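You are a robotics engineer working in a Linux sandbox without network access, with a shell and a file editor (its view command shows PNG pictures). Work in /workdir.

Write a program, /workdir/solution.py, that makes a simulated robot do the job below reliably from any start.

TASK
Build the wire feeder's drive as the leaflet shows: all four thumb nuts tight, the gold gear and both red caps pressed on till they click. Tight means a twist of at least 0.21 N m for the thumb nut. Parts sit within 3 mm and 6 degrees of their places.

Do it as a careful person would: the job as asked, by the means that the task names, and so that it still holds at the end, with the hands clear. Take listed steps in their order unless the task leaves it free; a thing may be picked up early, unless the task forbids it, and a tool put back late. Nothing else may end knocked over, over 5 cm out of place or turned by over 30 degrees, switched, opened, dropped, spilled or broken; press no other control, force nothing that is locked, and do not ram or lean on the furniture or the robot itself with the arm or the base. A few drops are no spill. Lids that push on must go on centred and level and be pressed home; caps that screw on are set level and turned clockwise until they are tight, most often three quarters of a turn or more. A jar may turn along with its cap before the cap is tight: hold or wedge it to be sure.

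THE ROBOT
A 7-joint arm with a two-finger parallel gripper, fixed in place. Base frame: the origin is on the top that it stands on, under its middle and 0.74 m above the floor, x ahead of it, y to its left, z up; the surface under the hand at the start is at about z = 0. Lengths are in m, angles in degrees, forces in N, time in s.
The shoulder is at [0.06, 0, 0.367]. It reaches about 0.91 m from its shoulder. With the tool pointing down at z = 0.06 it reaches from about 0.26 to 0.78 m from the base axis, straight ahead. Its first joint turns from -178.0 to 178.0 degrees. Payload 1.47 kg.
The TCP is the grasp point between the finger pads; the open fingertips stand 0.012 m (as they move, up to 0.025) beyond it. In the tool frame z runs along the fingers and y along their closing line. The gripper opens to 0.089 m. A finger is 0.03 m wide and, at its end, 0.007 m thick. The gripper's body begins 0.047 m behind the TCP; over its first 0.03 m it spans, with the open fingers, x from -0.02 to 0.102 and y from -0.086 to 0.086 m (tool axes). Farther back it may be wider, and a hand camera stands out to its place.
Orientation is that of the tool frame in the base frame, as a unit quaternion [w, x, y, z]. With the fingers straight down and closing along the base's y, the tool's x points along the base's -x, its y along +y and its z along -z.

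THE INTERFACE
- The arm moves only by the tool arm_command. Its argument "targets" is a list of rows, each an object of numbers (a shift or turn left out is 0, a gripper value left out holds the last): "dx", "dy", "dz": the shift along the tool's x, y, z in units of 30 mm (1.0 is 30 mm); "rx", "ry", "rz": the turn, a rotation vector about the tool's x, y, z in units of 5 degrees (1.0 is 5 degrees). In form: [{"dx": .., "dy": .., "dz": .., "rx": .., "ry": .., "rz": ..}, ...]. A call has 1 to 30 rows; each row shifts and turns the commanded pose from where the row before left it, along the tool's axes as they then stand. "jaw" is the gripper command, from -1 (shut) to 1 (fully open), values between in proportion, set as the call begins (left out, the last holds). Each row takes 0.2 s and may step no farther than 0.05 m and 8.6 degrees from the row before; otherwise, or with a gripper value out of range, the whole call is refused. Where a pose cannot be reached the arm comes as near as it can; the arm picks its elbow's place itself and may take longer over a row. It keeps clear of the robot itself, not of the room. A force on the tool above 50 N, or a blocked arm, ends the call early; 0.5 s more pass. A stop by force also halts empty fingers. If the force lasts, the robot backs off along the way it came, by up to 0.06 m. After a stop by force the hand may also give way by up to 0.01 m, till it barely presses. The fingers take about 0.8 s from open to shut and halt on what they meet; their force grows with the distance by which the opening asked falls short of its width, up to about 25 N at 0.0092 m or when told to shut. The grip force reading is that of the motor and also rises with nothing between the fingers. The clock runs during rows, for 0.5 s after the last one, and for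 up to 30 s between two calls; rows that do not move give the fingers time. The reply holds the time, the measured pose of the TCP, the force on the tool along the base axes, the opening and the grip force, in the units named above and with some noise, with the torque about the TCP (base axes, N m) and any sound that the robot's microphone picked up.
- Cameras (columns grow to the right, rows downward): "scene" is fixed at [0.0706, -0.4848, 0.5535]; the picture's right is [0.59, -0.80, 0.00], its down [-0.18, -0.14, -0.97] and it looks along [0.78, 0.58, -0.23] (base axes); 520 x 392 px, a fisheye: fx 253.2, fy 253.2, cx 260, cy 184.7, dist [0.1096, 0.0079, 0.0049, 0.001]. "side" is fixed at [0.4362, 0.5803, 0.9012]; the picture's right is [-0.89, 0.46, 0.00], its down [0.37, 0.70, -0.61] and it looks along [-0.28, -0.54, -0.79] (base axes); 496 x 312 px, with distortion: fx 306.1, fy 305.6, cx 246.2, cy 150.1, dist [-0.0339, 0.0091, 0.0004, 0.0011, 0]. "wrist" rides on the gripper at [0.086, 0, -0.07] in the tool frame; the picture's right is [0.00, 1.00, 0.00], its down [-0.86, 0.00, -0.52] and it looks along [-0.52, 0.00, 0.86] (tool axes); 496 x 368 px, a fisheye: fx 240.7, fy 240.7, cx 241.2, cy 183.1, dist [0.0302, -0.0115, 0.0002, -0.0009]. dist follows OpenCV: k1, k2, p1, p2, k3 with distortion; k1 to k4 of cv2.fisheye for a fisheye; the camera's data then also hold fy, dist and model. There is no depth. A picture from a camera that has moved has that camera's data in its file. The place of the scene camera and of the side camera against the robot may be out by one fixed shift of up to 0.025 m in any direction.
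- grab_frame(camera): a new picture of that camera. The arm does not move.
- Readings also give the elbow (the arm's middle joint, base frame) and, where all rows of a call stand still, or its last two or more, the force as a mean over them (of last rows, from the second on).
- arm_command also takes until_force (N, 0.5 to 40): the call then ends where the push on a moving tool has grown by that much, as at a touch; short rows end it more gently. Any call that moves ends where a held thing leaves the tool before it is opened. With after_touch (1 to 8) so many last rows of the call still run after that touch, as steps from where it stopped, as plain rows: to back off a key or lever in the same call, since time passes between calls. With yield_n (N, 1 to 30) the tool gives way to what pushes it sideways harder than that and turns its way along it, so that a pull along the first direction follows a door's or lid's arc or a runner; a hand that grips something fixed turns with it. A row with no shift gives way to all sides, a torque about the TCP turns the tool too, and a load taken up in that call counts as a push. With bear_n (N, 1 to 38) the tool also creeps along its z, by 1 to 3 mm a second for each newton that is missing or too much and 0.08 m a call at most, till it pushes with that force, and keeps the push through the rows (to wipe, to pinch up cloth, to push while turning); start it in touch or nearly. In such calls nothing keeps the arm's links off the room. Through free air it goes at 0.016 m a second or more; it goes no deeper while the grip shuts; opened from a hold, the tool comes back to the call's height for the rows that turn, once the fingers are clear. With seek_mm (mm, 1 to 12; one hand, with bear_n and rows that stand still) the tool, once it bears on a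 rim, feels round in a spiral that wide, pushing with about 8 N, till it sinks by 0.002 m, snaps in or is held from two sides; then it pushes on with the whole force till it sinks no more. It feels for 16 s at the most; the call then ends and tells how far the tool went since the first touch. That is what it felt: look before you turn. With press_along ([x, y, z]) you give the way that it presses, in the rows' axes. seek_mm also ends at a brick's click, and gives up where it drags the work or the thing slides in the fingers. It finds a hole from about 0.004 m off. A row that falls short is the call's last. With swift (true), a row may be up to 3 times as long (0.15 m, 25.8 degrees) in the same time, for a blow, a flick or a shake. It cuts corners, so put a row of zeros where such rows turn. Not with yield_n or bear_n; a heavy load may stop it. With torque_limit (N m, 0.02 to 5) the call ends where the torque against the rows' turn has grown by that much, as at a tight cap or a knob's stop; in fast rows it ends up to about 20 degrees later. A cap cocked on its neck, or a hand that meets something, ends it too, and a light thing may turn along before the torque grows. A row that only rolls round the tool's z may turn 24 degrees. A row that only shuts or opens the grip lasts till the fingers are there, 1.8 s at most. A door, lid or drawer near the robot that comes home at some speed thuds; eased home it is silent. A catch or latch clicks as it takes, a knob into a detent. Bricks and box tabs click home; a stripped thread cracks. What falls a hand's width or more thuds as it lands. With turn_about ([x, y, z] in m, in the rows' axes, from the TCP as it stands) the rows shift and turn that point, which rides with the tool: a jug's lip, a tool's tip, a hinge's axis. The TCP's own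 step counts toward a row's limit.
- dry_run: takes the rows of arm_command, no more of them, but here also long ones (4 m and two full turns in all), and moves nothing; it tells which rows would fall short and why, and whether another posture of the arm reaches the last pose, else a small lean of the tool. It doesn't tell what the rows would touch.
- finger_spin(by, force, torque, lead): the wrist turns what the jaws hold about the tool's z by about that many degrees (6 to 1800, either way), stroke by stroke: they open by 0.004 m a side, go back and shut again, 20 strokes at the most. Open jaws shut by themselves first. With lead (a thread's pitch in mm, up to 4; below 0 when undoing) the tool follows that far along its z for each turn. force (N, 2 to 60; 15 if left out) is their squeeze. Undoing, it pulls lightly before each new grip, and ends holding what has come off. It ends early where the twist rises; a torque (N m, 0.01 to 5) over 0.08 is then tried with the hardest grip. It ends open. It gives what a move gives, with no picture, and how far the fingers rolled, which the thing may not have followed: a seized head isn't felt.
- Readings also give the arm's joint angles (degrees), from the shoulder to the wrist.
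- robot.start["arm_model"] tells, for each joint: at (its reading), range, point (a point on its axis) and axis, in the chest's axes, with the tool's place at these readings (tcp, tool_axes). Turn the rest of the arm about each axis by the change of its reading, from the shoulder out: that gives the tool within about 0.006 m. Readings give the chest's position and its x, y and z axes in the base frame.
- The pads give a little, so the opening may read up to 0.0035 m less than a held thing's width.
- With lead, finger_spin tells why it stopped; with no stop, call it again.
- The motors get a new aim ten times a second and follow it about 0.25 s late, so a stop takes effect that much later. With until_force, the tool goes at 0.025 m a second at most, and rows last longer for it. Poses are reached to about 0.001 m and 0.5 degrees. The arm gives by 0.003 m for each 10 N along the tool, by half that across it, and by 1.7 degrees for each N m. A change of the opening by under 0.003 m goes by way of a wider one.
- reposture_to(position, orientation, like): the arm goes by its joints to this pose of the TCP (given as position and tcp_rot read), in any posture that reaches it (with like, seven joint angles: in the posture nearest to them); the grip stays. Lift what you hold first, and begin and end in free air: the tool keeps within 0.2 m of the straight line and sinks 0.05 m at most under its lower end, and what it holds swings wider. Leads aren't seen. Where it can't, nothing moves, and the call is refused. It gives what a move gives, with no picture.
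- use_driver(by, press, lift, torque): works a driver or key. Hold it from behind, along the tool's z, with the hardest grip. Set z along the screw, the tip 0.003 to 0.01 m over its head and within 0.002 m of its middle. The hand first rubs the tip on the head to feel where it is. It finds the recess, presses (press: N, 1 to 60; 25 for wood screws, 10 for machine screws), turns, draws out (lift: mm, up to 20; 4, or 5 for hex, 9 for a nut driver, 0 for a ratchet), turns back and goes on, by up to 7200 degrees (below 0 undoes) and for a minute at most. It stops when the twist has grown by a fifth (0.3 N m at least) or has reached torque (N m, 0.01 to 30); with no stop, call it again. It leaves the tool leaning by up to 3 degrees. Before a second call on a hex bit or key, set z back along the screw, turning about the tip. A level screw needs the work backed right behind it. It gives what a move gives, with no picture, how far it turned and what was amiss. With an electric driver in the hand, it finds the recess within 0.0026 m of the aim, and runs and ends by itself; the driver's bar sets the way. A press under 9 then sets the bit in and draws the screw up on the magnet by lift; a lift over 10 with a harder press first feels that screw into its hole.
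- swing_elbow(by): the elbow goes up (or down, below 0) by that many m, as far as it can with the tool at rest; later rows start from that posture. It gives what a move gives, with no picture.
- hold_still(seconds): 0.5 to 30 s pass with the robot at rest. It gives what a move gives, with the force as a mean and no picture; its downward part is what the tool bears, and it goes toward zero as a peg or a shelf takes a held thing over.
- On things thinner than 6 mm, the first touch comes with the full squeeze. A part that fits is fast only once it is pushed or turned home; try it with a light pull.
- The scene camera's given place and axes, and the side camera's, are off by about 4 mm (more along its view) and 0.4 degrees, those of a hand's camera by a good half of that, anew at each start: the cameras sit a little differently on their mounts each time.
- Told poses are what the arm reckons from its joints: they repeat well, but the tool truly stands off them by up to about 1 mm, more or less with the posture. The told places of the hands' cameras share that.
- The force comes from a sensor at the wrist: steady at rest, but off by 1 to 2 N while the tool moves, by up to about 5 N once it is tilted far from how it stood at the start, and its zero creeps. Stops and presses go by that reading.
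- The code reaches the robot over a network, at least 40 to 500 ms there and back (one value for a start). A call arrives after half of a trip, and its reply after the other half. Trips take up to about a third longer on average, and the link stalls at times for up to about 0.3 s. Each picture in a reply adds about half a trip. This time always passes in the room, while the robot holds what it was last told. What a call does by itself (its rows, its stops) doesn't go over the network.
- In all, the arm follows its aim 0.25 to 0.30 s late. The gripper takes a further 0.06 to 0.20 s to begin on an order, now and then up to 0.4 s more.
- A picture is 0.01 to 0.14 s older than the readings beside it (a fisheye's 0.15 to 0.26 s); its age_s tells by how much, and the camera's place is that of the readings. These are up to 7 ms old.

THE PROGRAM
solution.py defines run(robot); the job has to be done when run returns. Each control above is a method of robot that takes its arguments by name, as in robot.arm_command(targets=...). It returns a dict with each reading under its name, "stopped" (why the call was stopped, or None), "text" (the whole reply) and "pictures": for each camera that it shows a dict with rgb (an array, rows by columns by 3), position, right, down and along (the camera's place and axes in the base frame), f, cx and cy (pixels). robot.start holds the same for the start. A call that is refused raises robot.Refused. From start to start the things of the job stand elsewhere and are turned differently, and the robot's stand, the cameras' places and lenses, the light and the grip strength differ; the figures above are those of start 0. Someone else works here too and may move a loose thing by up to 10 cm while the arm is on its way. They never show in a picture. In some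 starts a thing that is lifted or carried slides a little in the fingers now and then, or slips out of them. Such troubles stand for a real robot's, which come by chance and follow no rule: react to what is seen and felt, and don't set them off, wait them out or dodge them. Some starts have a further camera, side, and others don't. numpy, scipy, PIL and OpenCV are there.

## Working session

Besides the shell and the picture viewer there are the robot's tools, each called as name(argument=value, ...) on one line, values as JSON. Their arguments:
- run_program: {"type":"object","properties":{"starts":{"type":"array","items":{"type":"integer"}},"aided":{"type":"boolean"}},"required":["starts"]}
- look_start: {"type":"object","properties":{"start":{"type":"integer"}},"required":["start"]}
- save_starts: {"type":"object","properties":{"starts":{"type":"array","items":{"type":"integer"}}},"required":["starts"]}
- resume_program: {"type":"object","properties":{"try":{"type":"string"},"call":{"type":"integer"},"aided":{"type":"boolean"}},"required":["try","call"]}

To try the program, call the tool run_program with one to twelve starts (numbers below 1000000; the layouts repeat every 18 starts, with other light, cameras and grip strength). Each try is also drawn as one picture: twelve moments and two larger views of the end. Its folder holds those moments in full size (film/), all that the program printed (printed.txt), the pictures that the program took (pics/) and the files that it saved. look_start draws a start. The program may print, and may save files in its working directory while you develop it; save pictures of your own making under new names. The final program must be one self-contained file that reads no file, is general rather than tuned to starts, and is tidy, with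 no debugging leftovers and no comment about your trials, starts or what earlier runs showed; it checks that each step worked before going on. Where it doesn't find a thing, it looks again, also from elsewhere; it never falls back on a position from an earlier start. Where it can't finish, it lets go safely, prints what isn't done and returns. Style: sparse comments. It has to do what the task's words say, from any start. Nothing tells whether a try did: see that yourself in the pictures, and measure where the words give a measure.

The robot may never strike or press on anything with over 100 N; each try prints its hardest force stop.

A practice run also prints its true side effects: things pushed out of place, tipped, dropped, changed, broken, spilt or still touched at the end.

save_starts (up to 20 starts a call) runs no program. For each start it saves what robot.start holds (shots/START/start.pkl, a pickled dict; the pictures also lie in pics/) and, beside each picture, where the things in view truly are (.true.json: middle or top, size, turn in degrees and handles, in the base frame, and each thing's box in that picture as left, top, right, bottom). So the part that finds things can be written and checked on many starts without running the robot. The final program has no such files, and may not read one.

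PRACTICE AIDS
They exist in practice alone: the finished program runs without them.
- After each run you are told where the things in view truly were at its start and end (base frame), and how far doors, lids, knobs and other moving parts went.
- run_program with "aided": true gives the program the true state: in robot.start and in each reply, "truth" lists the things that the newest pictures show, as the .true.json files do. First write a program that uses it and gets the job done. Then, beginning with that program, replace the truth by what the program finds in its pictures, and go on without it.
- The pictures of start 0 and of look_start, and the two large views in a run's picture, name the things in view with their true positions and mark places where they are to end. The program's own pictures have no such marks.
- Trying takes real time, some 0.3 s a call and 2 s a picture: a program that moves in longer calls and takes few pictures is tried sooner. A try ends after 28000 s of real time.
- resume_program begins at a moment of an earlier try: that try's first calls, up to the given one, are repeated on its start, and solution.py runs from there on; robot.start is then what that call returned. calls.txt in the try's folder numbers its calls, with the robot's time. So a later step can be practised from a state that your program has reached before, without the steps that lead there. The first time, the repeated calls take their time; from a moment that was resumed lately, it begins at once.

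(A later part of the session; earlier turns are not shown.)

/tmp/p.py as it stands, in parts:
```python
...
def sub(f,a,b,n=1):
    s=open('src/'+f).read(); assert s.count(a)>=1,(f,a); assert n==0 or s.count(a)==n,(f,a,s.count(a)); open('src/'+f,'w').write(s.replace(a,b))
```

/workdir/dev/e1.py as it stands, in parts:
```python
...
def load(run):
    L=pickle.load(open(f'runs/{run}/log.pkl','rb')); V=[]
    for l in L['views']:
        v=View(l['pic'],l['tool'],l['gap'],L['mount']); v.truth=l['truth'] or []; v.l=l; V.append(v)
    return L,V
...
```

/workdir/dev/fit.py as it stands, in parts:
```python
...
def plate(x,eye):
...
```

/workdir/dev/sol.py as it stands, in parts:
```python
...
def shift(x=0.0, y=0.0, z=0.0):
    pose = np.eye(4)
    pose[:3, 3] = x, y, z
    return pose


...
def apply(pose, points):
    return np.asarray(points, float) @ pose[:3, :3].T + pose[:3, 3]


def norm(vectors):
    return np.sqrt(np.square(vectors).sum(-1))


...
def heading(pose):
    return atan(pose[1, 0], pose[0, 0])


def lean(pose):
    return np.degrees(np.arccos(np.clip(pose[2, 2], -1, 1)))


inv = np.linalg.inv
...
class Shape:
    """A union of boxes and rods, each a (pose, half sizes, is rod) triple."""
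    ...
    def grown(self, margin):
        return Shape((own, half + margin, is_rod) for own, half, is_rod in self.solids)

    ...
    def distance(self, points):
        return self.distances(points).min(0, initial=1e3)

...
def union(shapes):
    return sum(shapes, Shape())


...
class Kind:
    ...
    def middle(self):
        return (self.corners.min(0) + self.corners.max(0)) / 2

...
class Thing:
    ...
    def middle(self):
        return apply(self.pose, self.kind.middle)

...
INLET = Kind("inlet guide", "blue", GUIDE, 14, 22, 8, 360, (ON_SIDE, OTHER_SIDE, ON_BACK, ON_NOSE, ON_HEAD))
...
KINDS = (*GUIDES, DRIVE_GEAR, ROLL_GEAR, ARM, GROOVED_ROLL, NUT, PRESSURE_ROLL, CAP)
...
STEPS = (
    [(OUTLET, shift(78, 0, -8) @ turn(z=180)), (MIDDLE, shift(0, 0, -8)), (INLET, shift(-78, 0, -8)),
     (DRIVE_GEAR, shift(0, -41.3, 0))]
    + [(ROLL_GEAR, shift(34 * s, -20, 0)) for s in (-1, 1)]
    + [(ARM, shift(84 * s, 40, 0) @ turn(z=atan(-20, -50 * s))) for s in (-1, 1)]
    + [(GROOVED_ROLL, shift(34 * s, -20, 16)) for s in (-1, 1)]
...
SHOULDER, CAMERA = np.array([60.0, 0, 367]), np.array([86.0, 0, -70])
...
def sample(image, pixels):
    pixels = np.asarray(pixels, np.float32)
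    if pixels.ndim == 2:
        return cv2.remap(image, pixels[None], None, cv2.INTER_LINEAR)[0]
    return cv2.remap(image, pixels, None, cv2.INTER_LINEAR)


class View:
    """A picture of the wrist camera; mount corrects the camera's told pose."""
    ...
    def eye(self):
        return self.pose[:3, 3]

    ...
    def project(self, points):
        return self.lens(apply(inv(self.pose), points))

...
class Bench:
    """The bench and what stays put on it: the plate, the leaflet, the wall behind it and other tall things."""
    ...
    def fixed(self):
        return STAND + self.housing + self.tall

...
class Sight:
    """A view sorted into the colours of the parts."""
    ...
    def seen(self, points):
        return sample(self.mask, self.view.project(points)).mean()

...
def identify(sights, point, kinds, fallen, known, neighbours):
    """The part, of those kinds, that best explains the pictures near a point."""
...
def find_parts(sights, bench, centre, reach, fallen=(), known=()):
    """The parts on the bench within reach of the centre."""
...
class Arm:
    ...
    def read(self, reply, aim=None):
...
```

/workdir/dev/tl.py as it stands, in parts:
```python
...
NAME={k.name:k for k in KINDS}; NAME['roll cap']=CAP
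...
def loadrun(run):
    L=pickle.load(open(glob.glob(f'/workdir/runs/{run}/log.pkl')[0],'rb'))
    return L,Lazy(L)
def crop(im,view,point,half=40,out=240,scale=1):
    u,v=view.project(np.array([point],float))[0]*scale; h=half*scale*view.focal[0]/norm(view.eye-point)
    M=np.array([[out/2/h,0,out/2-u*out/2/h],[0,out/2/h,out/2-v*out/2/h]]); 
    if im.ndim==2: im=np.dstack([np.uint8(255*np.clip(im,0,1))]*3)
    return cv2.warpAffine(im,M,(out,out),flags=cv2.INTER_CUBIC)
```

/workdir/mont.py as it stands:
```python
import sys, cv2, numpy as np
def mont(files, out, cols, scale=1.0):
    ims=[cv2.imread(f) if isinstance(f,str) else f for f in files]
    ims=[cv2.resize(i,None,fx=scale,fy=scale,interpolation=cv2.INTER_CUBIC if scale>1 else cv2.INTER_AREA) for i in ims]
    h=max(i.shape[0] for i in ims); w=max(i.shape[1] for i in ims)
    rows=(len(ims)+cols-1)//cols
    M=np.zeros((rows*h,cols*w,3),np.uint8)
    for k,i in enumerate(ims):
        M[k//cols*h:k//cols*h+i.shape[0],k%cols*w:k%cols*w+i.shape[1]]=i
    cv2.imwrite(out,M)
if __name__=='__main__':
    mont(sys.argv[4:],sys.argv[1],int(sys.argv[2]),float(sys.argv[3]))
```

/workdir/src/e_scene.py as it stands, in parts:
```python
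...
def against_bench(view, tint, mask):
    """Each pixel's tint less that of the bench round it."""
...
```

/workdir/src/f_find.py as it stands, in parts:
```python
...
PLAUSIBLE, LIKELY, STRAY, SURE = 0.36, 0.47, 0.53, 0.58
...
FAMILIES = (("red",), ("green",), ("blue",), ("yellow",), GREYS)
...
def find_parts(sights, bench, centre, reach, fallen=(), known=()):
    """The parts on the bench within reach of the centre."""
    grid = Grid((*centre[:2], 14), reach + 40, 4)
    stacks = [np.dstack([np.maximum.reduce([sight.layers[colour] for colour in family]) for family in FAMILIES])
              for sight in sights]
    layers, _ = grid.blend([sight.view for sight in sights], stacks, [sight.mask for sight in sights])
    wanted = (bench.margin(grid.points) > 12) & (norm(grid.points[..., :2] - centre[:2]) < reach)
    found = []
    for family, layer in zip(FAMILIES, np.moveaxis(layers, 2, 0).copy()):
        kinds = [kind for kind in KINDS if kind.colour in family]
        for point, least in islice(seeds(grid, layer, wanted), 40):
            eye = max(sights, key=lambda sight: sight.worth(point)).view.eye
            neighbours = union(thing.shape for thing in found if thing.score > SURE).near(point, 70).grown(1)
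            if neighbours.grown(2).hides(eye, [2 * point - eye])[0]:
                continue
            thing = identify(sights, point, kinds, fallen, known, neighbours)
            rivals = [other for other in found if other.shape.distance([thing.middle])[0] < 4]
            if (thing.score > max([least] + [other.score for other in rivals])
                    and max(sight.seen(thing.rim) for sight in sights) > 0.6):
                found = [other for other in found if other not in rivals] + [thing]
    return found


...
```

```bash
cd /workdir && grep -n "TROUBLE\|inlet guide \[\|stray" runs/047_start207/out.txt | cut -c1-200 | head -50
```

```text
35:         inlet guide [368.4   4.9  19.8] yaw -50 lean 0 sc 0.74+0.02 
86:         inlet guide [369.3   4.2  19.8] yaw -50 lean 0 sc 0.82+0.10 
104: 151.5 grip 0.0s inlet guide [369.3   4.2  19.8] yaw -50 lean 0 sc 0.82+0.10 ([2.0, 306.0, 47.0, 129.0, 0.0, -0.0], -8.9, '')
108:         inlet guide [368.9   4.4  19.8] yaw -50 lean 0 sc 0.77+0.10 
111: 156.6 grip 0.0s inlet guide [368.9   4.4  19.8] yaw -50 lean 0 sc 0.77+0.10 ([2.0, 305.0, 47.0, 128.0, 0.0, -0.0], -8.9, '')
116: 167.0 TROUBLE the inlet guide slipped out of the fingers
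147: 223.2 stray 7.8s 3 22 inlet guide [321.5 -52.7  20.9] yaw -96 lean 11 sc 0.53+0.00
278: 341.1 TROUBLE no inlet guide was found
286: 362.4 stray 7.6s 3 47 inlet guide [320.4 -51.7  40.2] yaw -105 lean 132 sc 0.45+0.00
417: 478.1 TROUBLE no inlet guide was found
425: 499.1 stray 8.0s 3 72 inlet guide [321.4 -65.5  37.5] yaw 102 lean 43 sc 0.42+0.00
452:         inlet guide [321.  -45.   19.8] yaw 86 lean 0 sc 0.58+0.00 
466: 529.5 grip 0.2s inlet guide [321.  -45.   19.8] yaw 86 lean 0 sc 0.58+0.00 ([-9.0, 265.0, 36.0, -85.0, -0.0, 0.0], 7.9, 'slanted')
475: 544.3 TROUBLE the inlet guide isn't where it was
493: 557.6 grip 0.2s inlet guide [321.  -45.   19.8] yaw 86 lean 0 sc 0.58+0.00 ([-9.0, 265.0, 36.0, 95.0, 0.0, -0.0], 7.9, 'slanted')
504: 577.0 TROUBLE the inlet guide isn't where it was
521: 590.7 grip 0.2s inlet guide [321.  -45.   19.8] yaw 86 lean 0 sc 0.58+0.00 ([-9.0, 265.0, 36.0, -85.0, -0.0, 0.0], 7.8, 'slanted')
542:         inlet guide [409.4 164.9  19.8] yaw 26 lean 0 sc 0.81+0.08 
546: 629.2 grip 0.0s inlet guide [409.4 164.9  19.8] yaw 26 lean 0 sc 0.81+0.08 ([25.0, 380.0, 47.0, -180.0, 0.0, 0.0], -7.6, '')
550:         inlet guide [409.3 164.8  19.8] yaw 25 lean 0 sc 0.77+0.10 
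553: 637.9 grip 0.0s inlet guide [409.3 164.8  19.8] yaw 25 lean 0 sc 0.77+0.10 ([25.0, 380.0, 47.0, 180.0, 0.0, -0.0], -7.5, '')
887:1393.0 TROUBLE the thumb nut slipped out of the fingers
955:1558.9 TROUBLE the pressure roll isn't where it was
```

```bash
cd /workdir && ls runs/047_start206/pics | tr '\n' ' ' | cut -c1-1500; echo; cat runs/047_start206/pics/$(ls runs/047_start206/pics | grep 'wrist.json' | tail -1); cat dev/mk.py; head -3 runs/047_start206/calls.txt; grep -c REFUSED runs/047_start206/out.txt; grep -n "found\|plate \[" runs/047_start206/out.txt | cut -c1-60 | tr '\n' ' '; grep -l "did not end" -r runs/*/printed.txt 2>/dev/null | head; for d in runs/0[1-4]*; do [ -f $d/out.txt ] && [ ! -f $d/log.pkl ] && echo $d; done
```

```text
000_scene.json 000_scene.png 000_side.json 000_side.png 000_wrist.json 000_wrist.png 006_wrist.json 006_wrist.png 010_wrist.json 010_wrist.png 013_wrist.json 013_wrist.png 017_wrist.json 017_wrist.png 023_wrist.json 023_wrist.png 027_wrist.json 027_wrist.png 031_wrist.json 031_wrist.png 034_wrist.json 034_wrist.png 038_wrist.json 038_wrist.png 042_wrist.json 042_wrist.png 046_wrist.json 046_wrist.png 050_wrist.json 050_wrist.png 054_wrist.json 054_wrist.png 058_wrist.json 058_wrist.png 073_wrist.json 073_wrist.png 080_wrist.json 080_wrist.png 088_wrist.json 088_wrist.png 097_wrist.json 097_wrist.png 104_wrist.json 104_wrist.png 112_wrist.json 112_wrist.png 119_wrist.json 119_wrist.png 126_wrist.json 126_wrist.png 133_wrist.json 133_wrist.png 145_wrist.json 145_wrist.png 158_wrist.json 158_wrist.png 174_wrist.json 174_wrist.png 178_wrist.json 178_wrist.png 197_wrist.json 197_wrist.png 210_wrist.json 210_wrist.png 224_wrist.json 224_wrist.png 231_wrist.json 231_wrist.png 252_wrist.json 252_wrist.png 264_wrist.json 264_wrist.png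 277_wrist.json 277_wrist.png 283_wrist.json 283_wrist.png 290_wrist.json 290_wrist.png 324_wrist.json 324_wrist.png 330_wrist.json 330_wrist.png 361_wrist.json 361_wrist.png 368_wrist.json 368_wrist.png 395_wrist.json 395_wrist.png 402_wrist.json 402_wrist.png 430_wrist.json 430_wrist.png 436_wrist.json 436_wrist.png 447_wrist.json 447_wrist.png 

{"position": [0.2611, -0.3068, 0.2602], "right": [-0.914, 0.4057, 0.0018], "down": [0.3473, 0.7801, 0.5203], "along": [0.2097, 0.4763, -0.8539], "f": 240.7, "cx": 241.2, "cy": 183.1, "fy": 240.7, "dist": [0.0302, -0.0115, 0.0002, -0.0009], "model": "fisheye", "age_s": 0.171}exec(open('/workdir/dev/tl.py').read())
import re
def mock(run,line):
    """job state at a line number of the log"""
    T=open(f'runs/{run}/out.txt').read().split('\n')[:line]
    j=eval(re.findall(r'\[(?:-?\d+, ){6}-?\d+\]','\n'.join(T))[-1]); p=chain(j)[0]; x,y,z,w=Rotation.from_matrix(p[:3,:3]).as_quat()
    class R:
        Refused=KeyError
        start={'tcp_rot':[w,x,y,z],'position':p[:3,3]/1000,'joint angles':j,'finger_gap':.0888,'wrist_torque':[0,0,0],'gripper_force':0}
    job=Job(R); arm=job.arm; L,V=loadrun(run); B=job.bench=Bench(V[:9]); B.plate=L['plate']
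    arm.obstacles=STAND+B.tall; arm.ground=box(-999,999,-999,999,-99,40)+box(-115,115,-82,126,-99,45).at(B.plate)
    i=int(re.findall(r'pic (\d+)','\n'.join(T))[-1]); job.built=[Thing(NAME[a],b) for a,b in L['views'][i]['things']]
    return job,L,V,i
def why(job,t,n=12):
    o=job.surroundings(t); arm=job.arm; G=sorted(replace(g,cost=g.cost+job.effort(g.tool)) for g in regrips(t)); F=[room([g.tool],g.width+4,o) for g in G]
    print(len(G),'grips; best free',np.sort(F)[-5:])
    for g in [g for g,f in zip(G,F) if f>-1 and arm.reaches(g.tool)][:n]:
        way=[g.tool@shift(z=-25)]+[shift(z=z)@g.before for z in (0,30,60)]
        print(' %.1f w%.0f'%(g.cost,g.width),unpolar(g.tool).round()[1:],'self %.1f'%room(line(g.before,g.tool,5),g.width+12,t.shape),'free %.1f %.1f'%(room([g.tool],g.width+4,o),room(way,g.width+4,o)),'route',bool(arm.route([g.before,g.tool],g.width+12)))
1 1.4 s arm_command
2 5.0 s reposture_to
3 8.0 s arm_command
9
29:  68.7 plate [ 262.8 -100.4   46. ] -134.99 mount [-0.1   30:  68.7 found 8.1s  53:  84.4 found 0.2s  60:  89.4 found 0.1s  68: 100.0 REFUSED reposture_to it found no way there; nothin 85: 118.5 found 0.6s  108: 149.4 found 0.1s  129: 174.6 found 0.0s  148: 194.3 found 0.2s  173: 222.7 found 0.2s  183: 234.2 REFUSED reposture_to it found no way there; nothi 209: 272.6 found 0.5s  218: 279.3 found 0.4s  227: 292.2 REFUSED reposture_to it found no way there; nothi 232: 299.5 REFUSED reposture_to it found no way there; nothi 254: 331.9 found 0.5s  266: 346.1 REFUSED reposture_to it found no way there; nothi 283: 366.9 found 0.1s  292: 377.8 REFUSED reposture_to it found no way there; nothi 293: 377.8 REFUSED reposture_to it found no way there; nothi 300: 386.3 REFUSED reposture_to it found no way there; nothi 322: 415.2 found 0.0s  330: 427.3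 REFUSED reposture_to it found no way there; nothi 347: 446.3 found 0.0s  390: 581.1 found 0.1s  433: 716.7 found 0.0s  471: 834.4 found 0.0s  510: 957.0 found 0.0s  runs/012_start5
runs/047_start206
```

```bash
cd /workdir && sed -n 29,50p runs/047_start206/out.txt | cut -c1-130; tail -3 runs/012_start5/out.txt | cut -c1-200; cat > dev/z1.py <<'EOF'
import faulthandler, resource, json, glob, time; faulthandler.enable()
exec(open('/workdir/dev/sol.py').read())
from PIL import Image
F=sorted(glob.glob('runs/047_start206/pics/*_wrist.json'))[1:]
C=shift(86,0,-70); C[:3,:3]=np.array([[0,1,0],[-0.857,0,-0.515],[-0.515,0,0.857]]).T
def view(f,gap=88.4,mount=np.eye(4)):
    p=json.load(open(f)); p['rgb']=np.array(Image.open(f[:-4]+'png').convert('RGB'))
    v=View(p,np.eye(4),gap,mount); return View(p,v.told@inv(C),gap,mount)
V=[view(f) for f in F[:9]]
B=Bench(V); print(B.plate[:3,3], resource.getrusage(0).ru_maxrss/1e3)
built=[Thing(k,B.plate@p) for k,p in STEPS[:15]]
st=B.fixed+union(t.shape for t in built)
loose=find_parts([Sight(v,B.tint,B.fixed.grown(2)) for v in V],B,SHOULDER,900); print(len(loose), resource.getrusage(0).ru_maxrss/1e3)
v=view(F[-1]); t=time.time()
for c in ([289,-222,6],[290,-221,6]):
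    r=find_parts([Sight(v,B.tint,st.grown(2))],B,np.array(c,float),190,(),loose)
    print([(x.kind.name,x.middle.round(),round(x.score,2)) for x in r],time.time()-t, resource.getrusage(0).ru_maxrss/1e3)
EOF
OPENBLAS_NUM_THREADS=1 python3 dev/z1.py; free -m; dmesg 2>/dev/null | tail -5; cat /sys/fs/cgroup/memory.events /sys/fs/cgroup/memory.max /sys/fs/cgroup/memory.peak 2>/dev/null
```

```text
  68.7 plate [ 262.8 -100.4   46. ] -134.99 mount [-0.1  1.5  2. ] [-0.08, 0.03, 0.1]
  68.7 found 8.1s 
         red cap [194.  164.8   7.7] yaw 0 lean 0 sc 0.83+0.02 
         red cap [ 270.8 -338.     7.7] yaw 0 lean 0 sc 0.83+0.03 
         pressure arm [ 159.  -172.9   19. ] yaw -51 lean 0 sc 0.61+0.02 
         pressure arm [396.1  19.5  19. ] yaw 82 lean 0 sc 0.71+0.02 
         inlet guide [485.3 -81.4  19.8] yaw -36 lean 0 sc 0.74+0.03 
         drive gear [ 416.9 -159.3   12. ] yaw -0 lean 0 sc 0.64+0.03 
         thumb nut [472.2 115.9   8.5] yaw -0 lean 0 sc 0.72+0.03 
         thumb nut [531.6  81.    8.5] yaw -0 lean 0 sc 0.73+0.03 
         thumb nut [ 138.6 -328.5    8.5] yaw 0 lean 0 sc 0.72+0.02 
         thumb nut [  25.9 -306.5    8.5] yaw 0 lean 0 sc 0.76+0.02 
         outlet guide [   8.6 -426.8   19.7] yaw 30 lean 0 sc 0.64+0.02 
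         roll gear [ 153.3 -253.2   14. ] yaw -0 lean 0 sc 0.63+0.02 
         roll gear [512.4 180.1  14. ] yaw -0 lean 0 sc 0.62+0.03 
         pressure roll [ 288.3 -221.4    6. ] yaw -0 lean 0 sc 0.56+0.02 
         pressure roll [385.1 124.    6. ] yaw -0 lean 0 sc 0.66+0.02 
         grooved roll [ 156.8 -489.     6. ] yaw 0 lean 0 sc 0.74+0.03 
         grooved roll [413.9 235.8   6. ] yaw 0 lean 0 sc 0.74+0.03 
         middle guide [402.6 -83.   19.8] yaw -23 lean 0 sc 0.68+0.02 
         pressure roll [115.4 -66.4   6. ] yaw -0 lean 0 sc 0.38+0.01
  68.7 ===== step 0 outlet guide 0.1s [([-46.0, 215.0, 85.0, 91.0], -9.1)]
fly [0.4 0.  0.2] err mm [0.  0.2 0.3] deg [0.   0.23 0.23] None [0.1, -12.5, -0.1, 153.6, -0.1, 38.7, 0.2] [  0. -12.   0. 153.   0.  39.   0.] 4.0 2.2
[-87.  58. 113. 172. 117. -61. -95.] 0.3418480044407072
refused it found no way there; nothing moved
[ 264.18495527 -101.12881222   46.        ] 344.524
19 411.804
[('red cap', array([ 270., -341.,    8.]), np.float64(0.85)), ('pressure roll', array([ 288., -223.,    6.]), np.float64(0.71))] 0.47319889068603516 501.46
[('red cap', array([ 270., -341.,    8.]), np.float64(0.86)), ('pressure roll', array([ 287., -223.,    6.]), np.float64(0.71))] 0.943810224533081 501.46
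               total        used        free      shared  buff/cache   available
Mem:            3984         351        3351          13         509        3633
Swap:              0           0           0
```

```bash
cd /workdir && sed -n 112,150p runs/047_start207/out.txt | cut -c1-170; cat dev/at.py | cut -c1-250; OPENBLAS_NUM_THREADS=1 python3 dev/at.py 047_start207 321 -50 17
```

```text
 158.7 #78 arm 1 rz1 {'jaw': -0.41} [364.6   8.7  96.5] F [0.1, -0.1, -0.1] Tz 0.0 gap 26.0/0.0 [55, 43, -68, 140, -114, -44, -15]   
 161.7 #79 arm 5 rz0 {'until_force': 5} [364.4   9.5  46.1] F [0.6, -0.4, -0.2] Tz 0.0 gap 26.0/0.1 [46, 46, -57, 140, -104, -38, -24]   
 163.2 #80 arm 1 rz0 {'jaw': -1.0} [364.1   9.5  46. ] F [0.4, 0.2, 0.0] Tz -0.01 gap 14.0/28.1 [46, 46, -57, 141, -103, -38, -24]   
 167.0 #81 arm 16 rz85  [291.  -74.5 154.9] F [0.2, -0.3, -0.3] Tz -0.01 gap 0.0/22.2 [57, 50, -96, 153, -115, -57, 37] row 15: the held thing left the tool; the command 
 167.0 TROUBLE the inlet guide slipped out of the fingers
 167.0 ===== step 2 inlet guide 0.1s [([-20.0, 237.0, 85.0, -115.0], -8.4), ([-20.0, 237.0, 85.0, 65.0], -9.8)]
 170.6 #82 arm 12 rz78 {'jaw': -0.49} [ 370.3 -112.8  254.9] F [0.1, -0.4, -0.2] Tz 0.0 gap 22.8/0.0 [47, 57, -101, 128, -122, -78, 124]   
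 172.5 #83 rep 0 rz0  [ 512.1 -176.1  205.8] F [0.3, -0.3, 0.1] Tz 0.03 gap 22.8/0.0 [22, 24, -64, 137, -82, -35, 97]   
 174.5 #84 rep 0 rz0  [ 470.4 -198.9  204.9] F [0.4, -1.1, -0.3] Tz 0.03 gap 22.8/0.0 [2, 0, -33, 151, -42, 2, 72]   
 176.4 #85 rep 0 rz0  [325.  -96.7 205. ] F [0.0, -0.2, -0.6] Tz 0.0 gap 22.8/0.1 [-20, -26, 0, 164, 0, 42, 45]   
 178.4 #86 rep 0 rz0  [ 509.2 -107.   205.8] F [0.1, -0.5, 0.1] Tz 0.03 gap 22.8/0.0 [-35, 1, 27, 150, 39, 1, 20]   
 180.3 #87 rep 0 rz0  [ 526.4 -146.3  207.5] F [-0.1, -0.2, -0.3] Tz 0.0 gap 22.8/0.0 [-61, 26, 65, 137, 79, -38, -4]   
 182.3 #88 rep 0 rz0  [ 370.2 -112.9  254.8] F [0.0, -0.1, 0.0] Tz -0.02 gap 22.8/0.0 [-86, 61, 102, 129, 120, -80, -32]   
 184.3 #89 arm 5 rz30  [281.9 -81.8 135.3] F [0.3, -0.2, -0.3] Tz -0.02 gap 22.8/0.0 [-93, 43, 91, 155, 115, -49, 8]   
 187.2 #90 arm 6 rz-0 {'until_force': 5} [282.5 -81.4  85. ] F [0.0, -0.3, -0.4] Tz -0.01 gap 22.8/0.0 [-81, 41, 76, 157, 103, -41, 18]   
 188.8 #91 arm 1 rz0 {'jaw': -1.0} [282.3 -81.4  85.1] F [0.0, -0.3, -0.4] Tz -0.01 gap 0.0/22.7 [-81, 41, 76, 157, 103, -41, 18]   
 190.3 #92 arm 1 rz0 {'jaw': -0.49} [282.3 -81.4  85.1] F [0.1, -0.3, -0.4] Tz 0.0 gap 22.8/0.1 [-81, 41, 76, 157, 103, -41, 18]   
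 191.7 #93 arm 2 rz-0  [282.2 -80.9 136. ] F [0.4, -0.4, -0.2] Tz -0.01 gap 22.8/0.0 [-93, 43, 91, 155, 115, -49, 7]   
 196.0 #94 arm 17 rz-117 {'jaw': 1.0} [328.  -86.1 189.7] F [0.1, -0.5, -0.3] Tz -0.01 gap 88.8/0.1 [-88, 66, 99, 145, 111, -76, -106]   
 197.5 #96 pic 18
 197.5 found 0.7s 
         red cap [ 356.6 -167.5    7.7] yaw -0 lean 0 sc 0.94+0.09 
         thumb nut [385.5  65.9   8.5] yaw 0 lean 0 sc 0.78+0.06 
         roll gear [440.  -78.2  14. ] yaw 0 lean 0 sc 0.69+0.09 
         pressure roll [ 374.7 -235.4    6. ] yaw -0 lean 0 sc 0.77+0.08
 200.8 #97 arm 4 rz21 {'jaw': 1.0} [ 279.1 -178.9  160.4] F [0.2, -0.3, 0.1] Tz -0.02 gap 88.8/0.1 [-108, 68, 94, 146, 106, -74, -105]   
 202.2 #99 pic 19
 204.7 #100 arm 4 rz-4 {'jaw': 1.0} [ 312.8 -212.1  255.2] F [0.2, -0.3, -0.3] Tz -0.02 gap 88.8/0.1 [-107, 58, 101, 128, 122, -78, -124]   
 206.7 #101 rep 0 rz0  [ 438.  -303.1  206. ] F [0.1, -0.2, 0.0] Tz -0.01 gap 88.8/0.0 [-81, 23, 63, 137, 82, -35, -97]   
 208.6 #102 rep 0 rz0  [ 437.4 -255.7  204.8] F [0.4, -0.5, -0.1] Tz 0.02 gap 88.8/0.1 [-62, 0, 33, 151, 40, 2, -70]   
 210.6 #103 rep 0 rz0  [ 275.9 -181.   204.9] F [0.3, -0.3, -0.4] Tz -0.01 gap 88.8/0.0 [-39, -26, -1, 164, -1, 42, -44]   
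 213.3 #104 arm 9 rz-56  [ 278.3 -178.5  160.3] F [0.2, -0.2, -0.2] Tz -0.01 gap 88.8/0.1 [-28, -17, -13, 166, -8, 31, -95]   
 214.8 #106 pic 20
 221.8 #107 arm 27 rz200 {'jaw': 1.0} [ 278.4 -178.1  159.8] F [0.7, -0.1, -0.1] Tz -0.01 gap 88.8/0.0 [-59, -18, 23, 166, 13, 31, 90]   
 223.2 #109 pic 21
 223.2 stray 7.8s 3 22 inlet guide [321.5 -52.7  20.9] yaw -96 lean 11 sc 0.53+0.00
 234.9 #110 arm 9 rz-29 {'jaw': 1.0} [ -39.8 -271.5  189.2] F [0.5, -0.5, -0.2] Tz 0.0 gap 88.8/0.1 [-90, -23, -23, 163, -13, 39, 10]   
 236.3 #112 pic 22
 236.3 found 0.2s 
exec(open('/workdir/dev/tl.py').read())
ims=[]
for a in sys.argv[1:]:
    run,x,y,first=a.split(','); L=pickle.load(open(f'runs/{run}/log.pkl','rb')); p=np.array([float(x),float(y),10]); C=[]
    for i,l in list(enumerate(L['views']))[int(first):]:
        v=View(l['pic'],l['tool'],l['gap'],L['mount']); c=v.project(p[None])[0]
        if 30<c[0]<466 and 30<c[1]<330 and all(norm(v.eye-e)>30 for _,_,_,e in C): C.append((norm(v.eye-p),i,c,v.eye))
    C=sorted(C,key=lambda c:c[0])[:4]
    for _,i,c,_ in C:
        im=cv2.resize(cv2.getRectSubPix(np.ascontiguousarray(L['views'][i]['pic']['rgb']),(200,160),(float(c[0]),float(c[1]))),None,fx=1.6,fy=1.6,interpolation=cv2.INTER_CUBIC)
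        cv2.putText(im,'%s/%d'%(run[9:],i),(4,16),0,.6,(255,0,255),2); ims.append(im)
    ims+=[np.zeros((256,320,3),np.uint8)]*(4-len(C))
cv2.imwrite('/tmp/m.png',np.vstack([np.hstack(ims[i:i+4]) for i in range(0,len(ims),4)])[...,::-1])Traceback (most recent call last):
  File "/workdir/dev/at.py", line 4, in <module>
    run,x,y,first=a.split(','); L=pickle.load(open(f'runs/{run}/log.pkl','rb')); p=np.array([float(x),float(y),10]); C=[]
    ^^^^^^^^^^^^^
ValueError: not enough values to unpack (expected 4, got 1)
```

View /tmp/m.png

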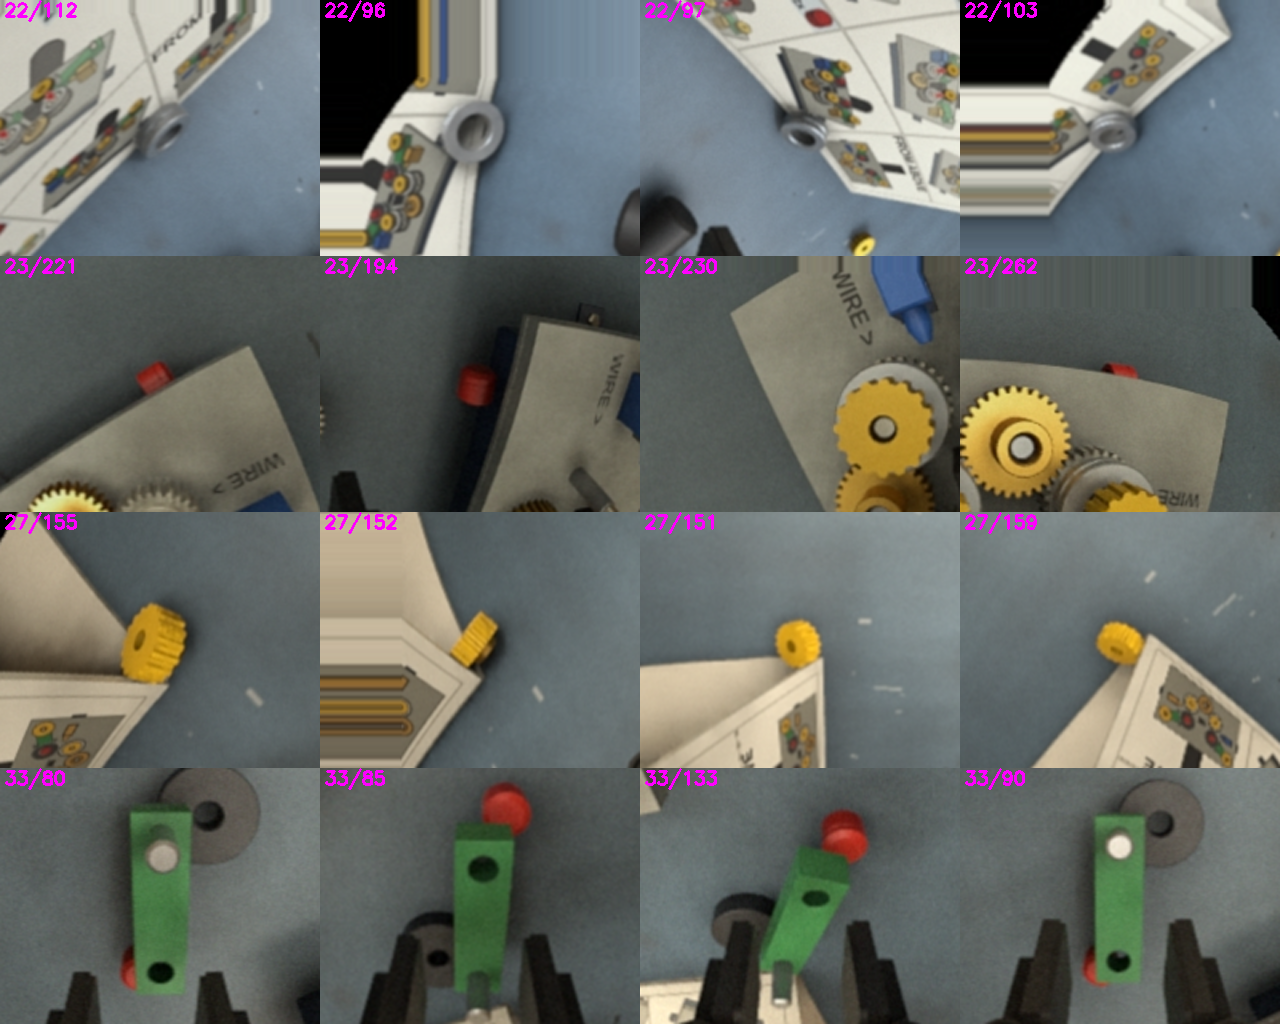

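```bash
cd /workdir && cat > dev/z2.py <<'EOF'
exec(open('/workdir/dev/tl.py').read())
run='047_start207'; L=pickle.load(open(f'runs/{run}/log.pkl','rb')); p=np.array([321,-50,10.]); ims=[]
for i,l in list(enumerate(L['views']))[18:85]:
    v=View(l['pic'],l['tool'],l['gap'],L['mount']); c=v.project(p[None])[0]
    if 30<c[0]<466 and 30<c[1]<330 and norm(v.eye-p)<340 and len(ims)<12:
        im=cv2.resize(cv2.getRectSubPix(np.ascontiguousarray(l['pic']['rgb']),(120,96),(float(c[0]),float(c[1]))),None,fx=2.5,fy=2.5,interpolation=cv2.INTER_CUBIC)
        cv2.putText(im,'%d'%i,(4,16),0,.6,(255,0,255),2); ims.append(im)
        print(i,[ (t['centre'],t['yaw'],t.get('tilt')) for t in l['truth'] if t['name']=='inlet guide'])
ims+=[0*ims[0]]*(-len(ims)%4)
cv2.imwrite('/tmp/m.png',np.vstack([np.hstack(ims[i:i+4]) for i in range(0,len(ims),4)])[...,::-1])
EOF
OPENBLAS_NUM_THREADS=1 python3 dev/z2.py
```

```text
18 [([0.322, -0.057, 0.02], -98.0, 0)]
19 [([0.322, -0.057, 0.02], -98.0, 0)]
21 [([0.322, -0.057, 0.02], -98.0, 0)]
25 [([0.322, -0.057, 0.02], -98.0, 0)]
26 [([0.322, -0.057, 0.02], -98.0, 0)]
27 [([0.322, -0.057, 0.02], -98.0, 0)]
28 [([0.322, -0.057, 0.02], -98.0, 0)]
44 [([0.322, -0.057, 0.02], -98.0, 0)]
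46 [([0.322, -0.057, 0.02], -98.0, 0)]
50 [([0.322, -0.057, 0.02], -98.0, 0)]
51 [([0.322, -0.057, 0.02], -98.0, 0)]
52 [([0.322, -0.057, 0.02], -98.0, 0)]
```

View /tmp/m.png

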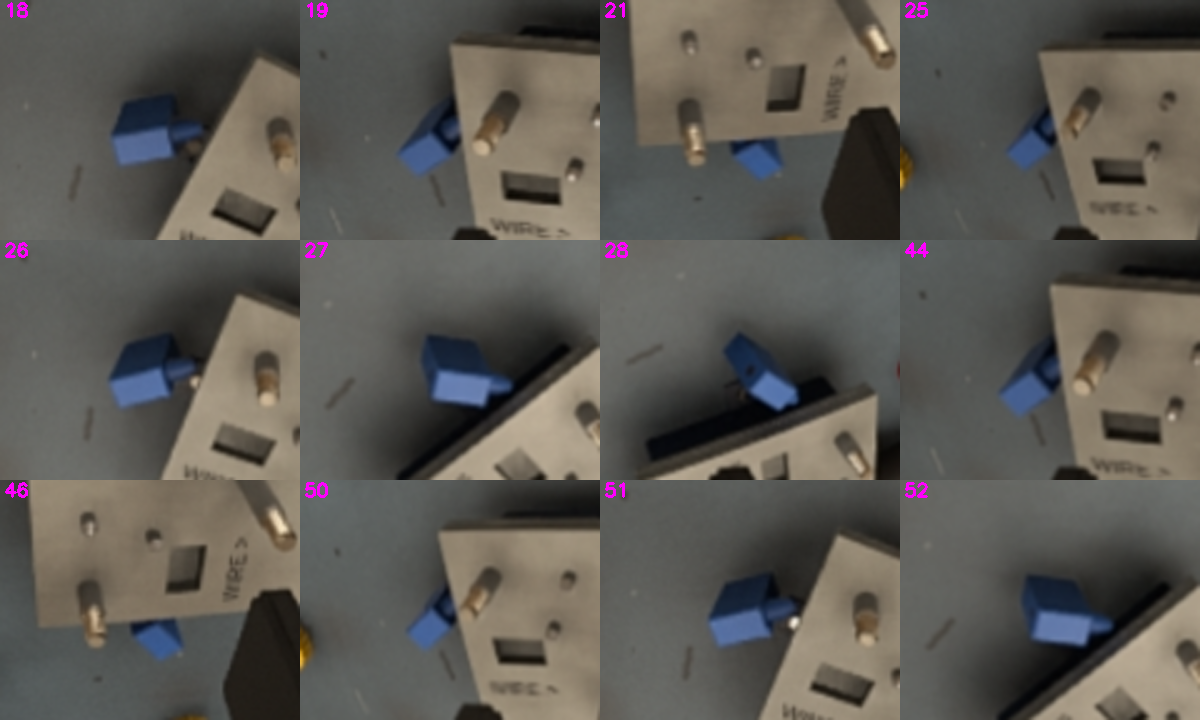

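```bash
cd /workdir && cat dev/tl.py | cut -c1-220; cat > dev/z3.py <<'EOF'
exec(open('/workdir/dev/tl.py').read())
run='047_start207'; L,V=loadrun(run); B=Bench(V[:9]); B.plate=L['plate']
print(apply(inv(B.plate),[321,-56,20]))
ims=[]
for i in (18,19,26,27,28,51,52):
    st=B.fixed+union(Thing(NAME[a],b).shape for a,b in L['views'][i]['things'])
    s=Sight(V[i],B.tint,st.grown(2))
    t=identify([s],np.array([321,-54,14.]),[INLET],{INLET},(),Shape())
    c=V[i].project(np.array([[321,-54,14.]]))[0]
    print(i,t.middle.round(),round(heading(t.pose)),round(lean(t.pose)),round(t.score,2),'seen',s.seen(t.rim), 'blue',sample(s.layers['blue'],c[None]), against_bench(V[i],B.tint,s.mask)[int(c[1]),int(c[0])])
    ims.append(np.vstack([cv2.resize(cv2.getRectSubPix(np.ascontiguousarray(im),(90,80),(float(c[0]),float(c[1]))),None,fx=2,fy=2) for im in (np.uint8(V[i].rgb*(0.5+0.5*s.mask[...,None])),np.uint8(255*np.dstack([s.unlike,s.layers['black'],s.layers['blue']])))]))
cv2.imwrite('/tmp/m.png',np.hstack(ims)[...,::-1])
EOF
OPENBLAS_NUM_THREADS=1 python3 dev/z3.py
```

```text
import sys; sys.path[:0]=['/workdir/dev','/workdir']
from sol import *
import pickle,glob,time
from mont import mont
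np.set_printoptions(suppress=True,precision=2,linewidth=200)
def toview(l,mount=np.eye(4)):
    T=shift(*1000*l['p']); T[:3,:3]=l['R']
    v=View(l['pic'],T,l.get('gap',88.8),mount); v.truth=l['o'].get('truth',[]); v.tag=l['tag']; return v
def survey(s):
    return [toview(l) for l in pickle.load(open(glob.glob(f'/workdir/runs/00[67]_start{s}/log.pkl')[0],'rb'))]
def draw(view,items,scale=2,screen=Shape()):
    im=cv2.resize(np.ascontiguousarray(view.rgb[...,::-1]),None,fx=scale,fy=scale,interpolation=cv2.INTER_CUBIC)
    for shape,pose,col in items:
        E=view.outline(shape,pose,screen,2.5) if pose is not None else shape.edges(2,view.eye)
        for u,v in view.project(apply(pose if pose is not None else np.eye(4),E[:,:3])):
            u,v=int((u+.5)*scale),int((v+.5)*scale)
            if 0<=u<im.shape[1] and 0<=v<im.shape[0]: im[v,u]=col; im[v,max(u-1,0)]=col
    return im
NAME={k.name:k for k in KINDS}; NAME['roll cap']=CAP
def truething(t):
    k=NAME[t['name']]; R=turn(z=t['yaw']+(180 if k is OUTLET else 0))
    return Thing(k,shift(*np.array(t['centre'][:2])*1000,t['foot_top_z'][0]*1000)@k.resting(R))
def alltruth(s):
    import json
    T=[]
    for v in survey(s): T+=v.truth
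    for g in glob.glob(f'/workdir/shots/{s}/pics/*.true.json'):
        j=json.load(open(g)); T+=j if isinstance(j,list) else j['things']
    out=[]
    for t in T:
        t=truething(t)
        if all(norm(t.middle-o.middle)>10 for o in out): out.append(t)
    return out
def yawof(t): return atan(t.pose[1,0],t.pose[0,0])
def compare(F,T,centre=None,reach=1e9):
    msg=[];E=[];S=[]
    for t in T:
        if centre is not None and norm(t.middle[:2]-centre[:2])>reach: continue
        f=min(F,key=lambda f:norm(f.middle-t.middle),default=None)
        if f is None or norm(f.middle-t.middle)>20: msg.append(f'MISS {t.kind.name} {t.middle[:2].round()}'); continue
        E.append(norm(f.middle-t.middle)); S.append(f.score)
        if f.kind.name!=t.kind.name: msg.append(f'{t.kind.name}->{f.kind.name} {f.score:.2f}')
        elif t.kind.period:
            e=wrap((yawof(f)-yawof(t))*360/t.kind.period)*t.kind.period/360
            if abs(e)>8: msg.append(f'yaw {t.kind.name} {e:.0f} {f.score:.2f}')
    ex=[f'{f.kind.name} {f.score:.2f}' for f in F if min(norm(f.middle-t.middle) for t in T)>20]
    return 'n=%d/%d err max %.1f score min %.2f med %.2f'%(len(F),len(T),max(E,default=0),min(S,default=0),np.median(S or [0])),msg,'extra',ex
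class Lazy:
    def __init__(s,L): s.L=L
    def __len__(s): return len(s.L['views'])
    def __getitem__(s,i):
        if isinstance(i,slice): return [s[j] for j in range(len(s))[i]]
        l=s.L['views'][i]; v=View(l['pic'],l['tool'],l['gap'],s.L['mount']); v.truth=l['truth'] or []; v.l=l; return v
def loadrun(run):
    L=pickle.load(open(glob.glob(f'/workdir/runs/{run}/log.pkl')[0],'rb'))
    return L,Lazy(L)
def crop(im,view,point,half=40,out=240,scale=1):
    u,v=view.project(np.array([point],float))[0]*scale; h=half*scale*view.focal[0]/norm(view.eye-point)
    M=np.array([[out/2/h,0,out/2-u*out/2/h],[0,out/2/h,out/2-v*out/2/h]]); 
    if im.ndim==2: im=np.dstack([np.uint8(255*np.clip(im,0,1))]*3)
    return cv2.warpAffine(im,M,(out,out),flags=cv2.INTER_CUBIC)
[-123.04    9.28  -26.  ]
18 [320. -56.  20.] -101 0 0.68 seen 0.32670453 blue [1.] [-0.72 -0.04 -0.74]
19 [321. -57.  20.] -98 0 0.67 seen 0.41548297 blue [1.] [-0.73 -0.05 -1.  ]
26 [320. -56.  20.] -99 0 0.68 seen 0.3906361 blue [1.] [-0.71 -0.04 -0.76]
27 [321. -56.  20.] -97 0 0.58 seen 0.24498402 blue [1.] [-0.69 -0.05 -0.76]
28 [322. -46.  20.] 82 0 0.6 seen 0.2808505 blue [1.] [-0.8  -0.05 -0.63]
51 [321. -56.  20.] -98 0 0.69 seen 0.40982333 blue [1.] [-0.72 -0.04 -0.77]
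52 [321. -56.  20.] -96 0 0.58 seen 0.22605203 blue [1.] [-0.71 -0.04 -0.76]
```

View /tmp/m.png

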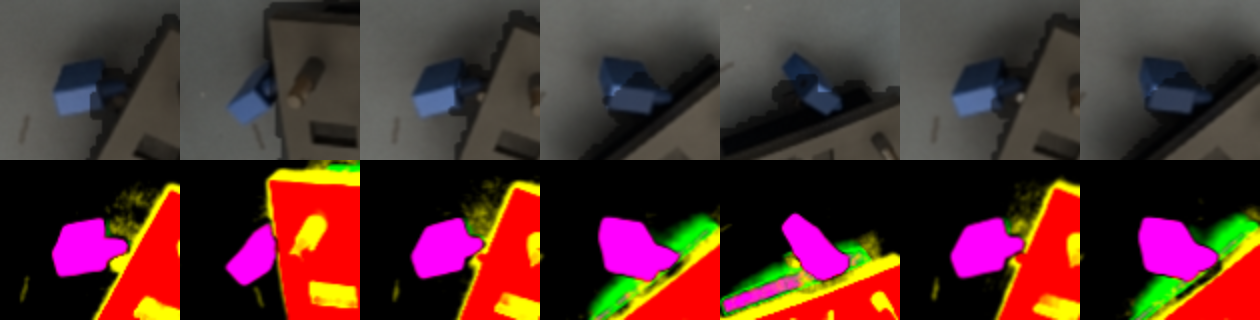

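```bash
cd /workdir && cat > /tmp/e4.py <<'EOF'
exec(open('/tmp/p.py').read())
sub('f_find.py', '''            if (thing.score > max([least] + [other.score for other in rivals])
                    and max(sight.seen(thing.rim) for sight in sights) > 0.6):
''', '''            hemmed_in = thing.kind in fallen and thing.score > SURE and bench.fixed.distance(thing.rim).min() < 10
            if (thing.score > max([least] + [other.score for other in rivals])
                    and max(sight.seen(thing.rim) for sight in sights) > (0.3 if hemmed_in else 0.6)):
''')
sub('f_find.py', '''    stacks = [np.dstack([np.maximum.reduce([sight.layers[colour] for colour in family]) for family in FAMILIES])
              for sight in sights]
''', '''    stacks = (np.dstack([np.maximum.reduce([sight.layers[colour] for colour in family]) for family in FAMILIES])
              for sight in sights)
''')
EOF
python3 /tmp/e4.py && ./build.sh && cat > dev/z4.py <<'EOF'
exec(open('/workdir/dev/tl.py').read())
n=0
for run in sys.argv[1:]:
    run=run[5:]
    try: L,V=loadrun(run)
    except Exception: continue
    B=Bench(V[:9]); B.plate=L['plate']; eyes=[]
    for i in range(12,len(V)):
        l=L['views'][i]; e=1000*np.array(l['pic']['position'])
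        if l['load'] or norm(e[:2]-B.plate[:2,3])>300 or any(norm(e-o)<30 for o in eyes): continue
        eyes.append(e); v=V[i]; n+=1
        st=B.fixed+union(Thing(NAME[a],b).shape for a,b in l['things'])
        s=Sight(v,B.tint,st.grown(2))
        for t in find_parts([s],B,B.plate[:3,3],160,set(KINDS)):
            if s.seen(t.rim)<=0.6:
                o=min(v.truth,key=lambda o:norm(1000*np.array(o['centre'])-t.middle),default=None)
                print(run,i,t.kind.name,apply(inv(B.plate),t.middle).round(),round(lean(t.pose)),'sc %.2f seen %.2f'%(t.score,s.seen(t.rim)),o and (o['name'],round(norm(1000*np.array(o['centre'])-t.middle))),flush=True)
print(n,'views')
EOF
export OPENBLAS_NUM_THREADS=1; timeout 560 python3 dev/z4.py runs/047_* > /tmp/o1 2>&1 & timeout 560 python3 dev/z4.py runs/045_* > /tmp/o2 2>&1; wait; cat /tmp/o1 /tmp/o2 | head -60
```

```text
047_start207 18 inlet guide [-122.    9.  -26.] 0 sc 0.67 seen 0.33 ('inlet guide', 2)
047_start207 19 inlet guide [-123.   10.  -26.] 0 sc 0.68 seen 0.41 ('inlet guide', 1)
047_start207 78 inlet guide [-122.    9.  -26.] 0 sc 0.60 seen 0.40 ('inlet guide', 1)
133 views
045_start23 113 red cap [-64. -71. -37.] 90 sc 0.69 seen 0.56 ('roll cap', 1)
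045_start23 127 red cap [-64. -70. -37.] 90 sc 0.65 seen 0.45 ('roll cap', 1)
045_start23 166 red cap [-62. -72. -37.] 90 sc 0.69 seen 0.56 ('roll cap', 2)
045_start23 170 red cap [-62. -71. -37.] 90 sc 0.72 seen 0.58 ('roll cap', 2)
045_start23 189 red cap [-63. -71. -37.] 90 sc 0.72 seen 0.57 ('roll cap', 1)
045_start23 231 red cap [-62. -72. -37.] 90 sc 0.66 seen 0.57 ('roll cap', 3)
435 views
```

```bash
cd /workdir; grep -l "crack" runs/0[34]*/out.txt | head -3; cat runs/04*/out.txt | grep -o " \(thud\|snap\|click\|crack\)[a-z ,]*$" | sort | uniq -c
```

```text
     95  snap 
     58  thud 
      6  thud, thud 
```

```bash
cd /workdir && cat > dev/z5.py <<'EOF'
exec(open('/workdir/dev/tl.py').read())
C={}
for f in sorted(glob.glob('runs/04[3-5]_*/log.pkl')):
    L=pickle.load(open(f,'rb'))
    best={}
    for i,l in enumerate(L['views']):
        e=1000*np.array(l['pic']['position'])
        for t in l['truth'] or []:
            if t['name'] in('grooved roll','pressure roll') and t['centre'][2]<0.01:
                k=(t['name'],t.get('tilt',0)>150); d=norm(e-1000*np.array(t['centre']))
                if (1000*np.array(t['centre'])-e)@l['pic']['along']/d>0.9 and d<best.get(k,(999,))[0]: best[k]=(d,l,t,L['mount'])
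    for n in ('grooved roll','pressure roll'):
        if (n,True) in best and (n,False) in best: C.setdefault(n,[]).append([best[n,False],best[n,True]])
rows=[]
for n,P in C.items():
    P=sorted(P,key=lambda p:p[0][0]+p[1][0])[:3]; ims=[]
    for p in P:
        for d,l,t,m in p:
            v=View(l['pic'],l['tool'],l['gap'],m); im=crop(np.ascontiguousarray(v.rgb),v,1000*np.array(t['centre']),28,200); cv2.putText(im,str(t.get('tilt')),(4,16),0,.6,(255,0,255),2); ims.append(im)
    rows.append(np.hstack(ims+[0*ims[0]]*(6-len(ims))))
print({k:len(v) for k,v in C.items()})
cv2.imwrite('/tmp/m.png',np.vstack(rows)[...,::-1])
EOF
OPENBLAS_NUM_THREADS=1 python3 dev/z5.py
```

```text
{'pressure roll': 4, 'grooved roll': 1}
```

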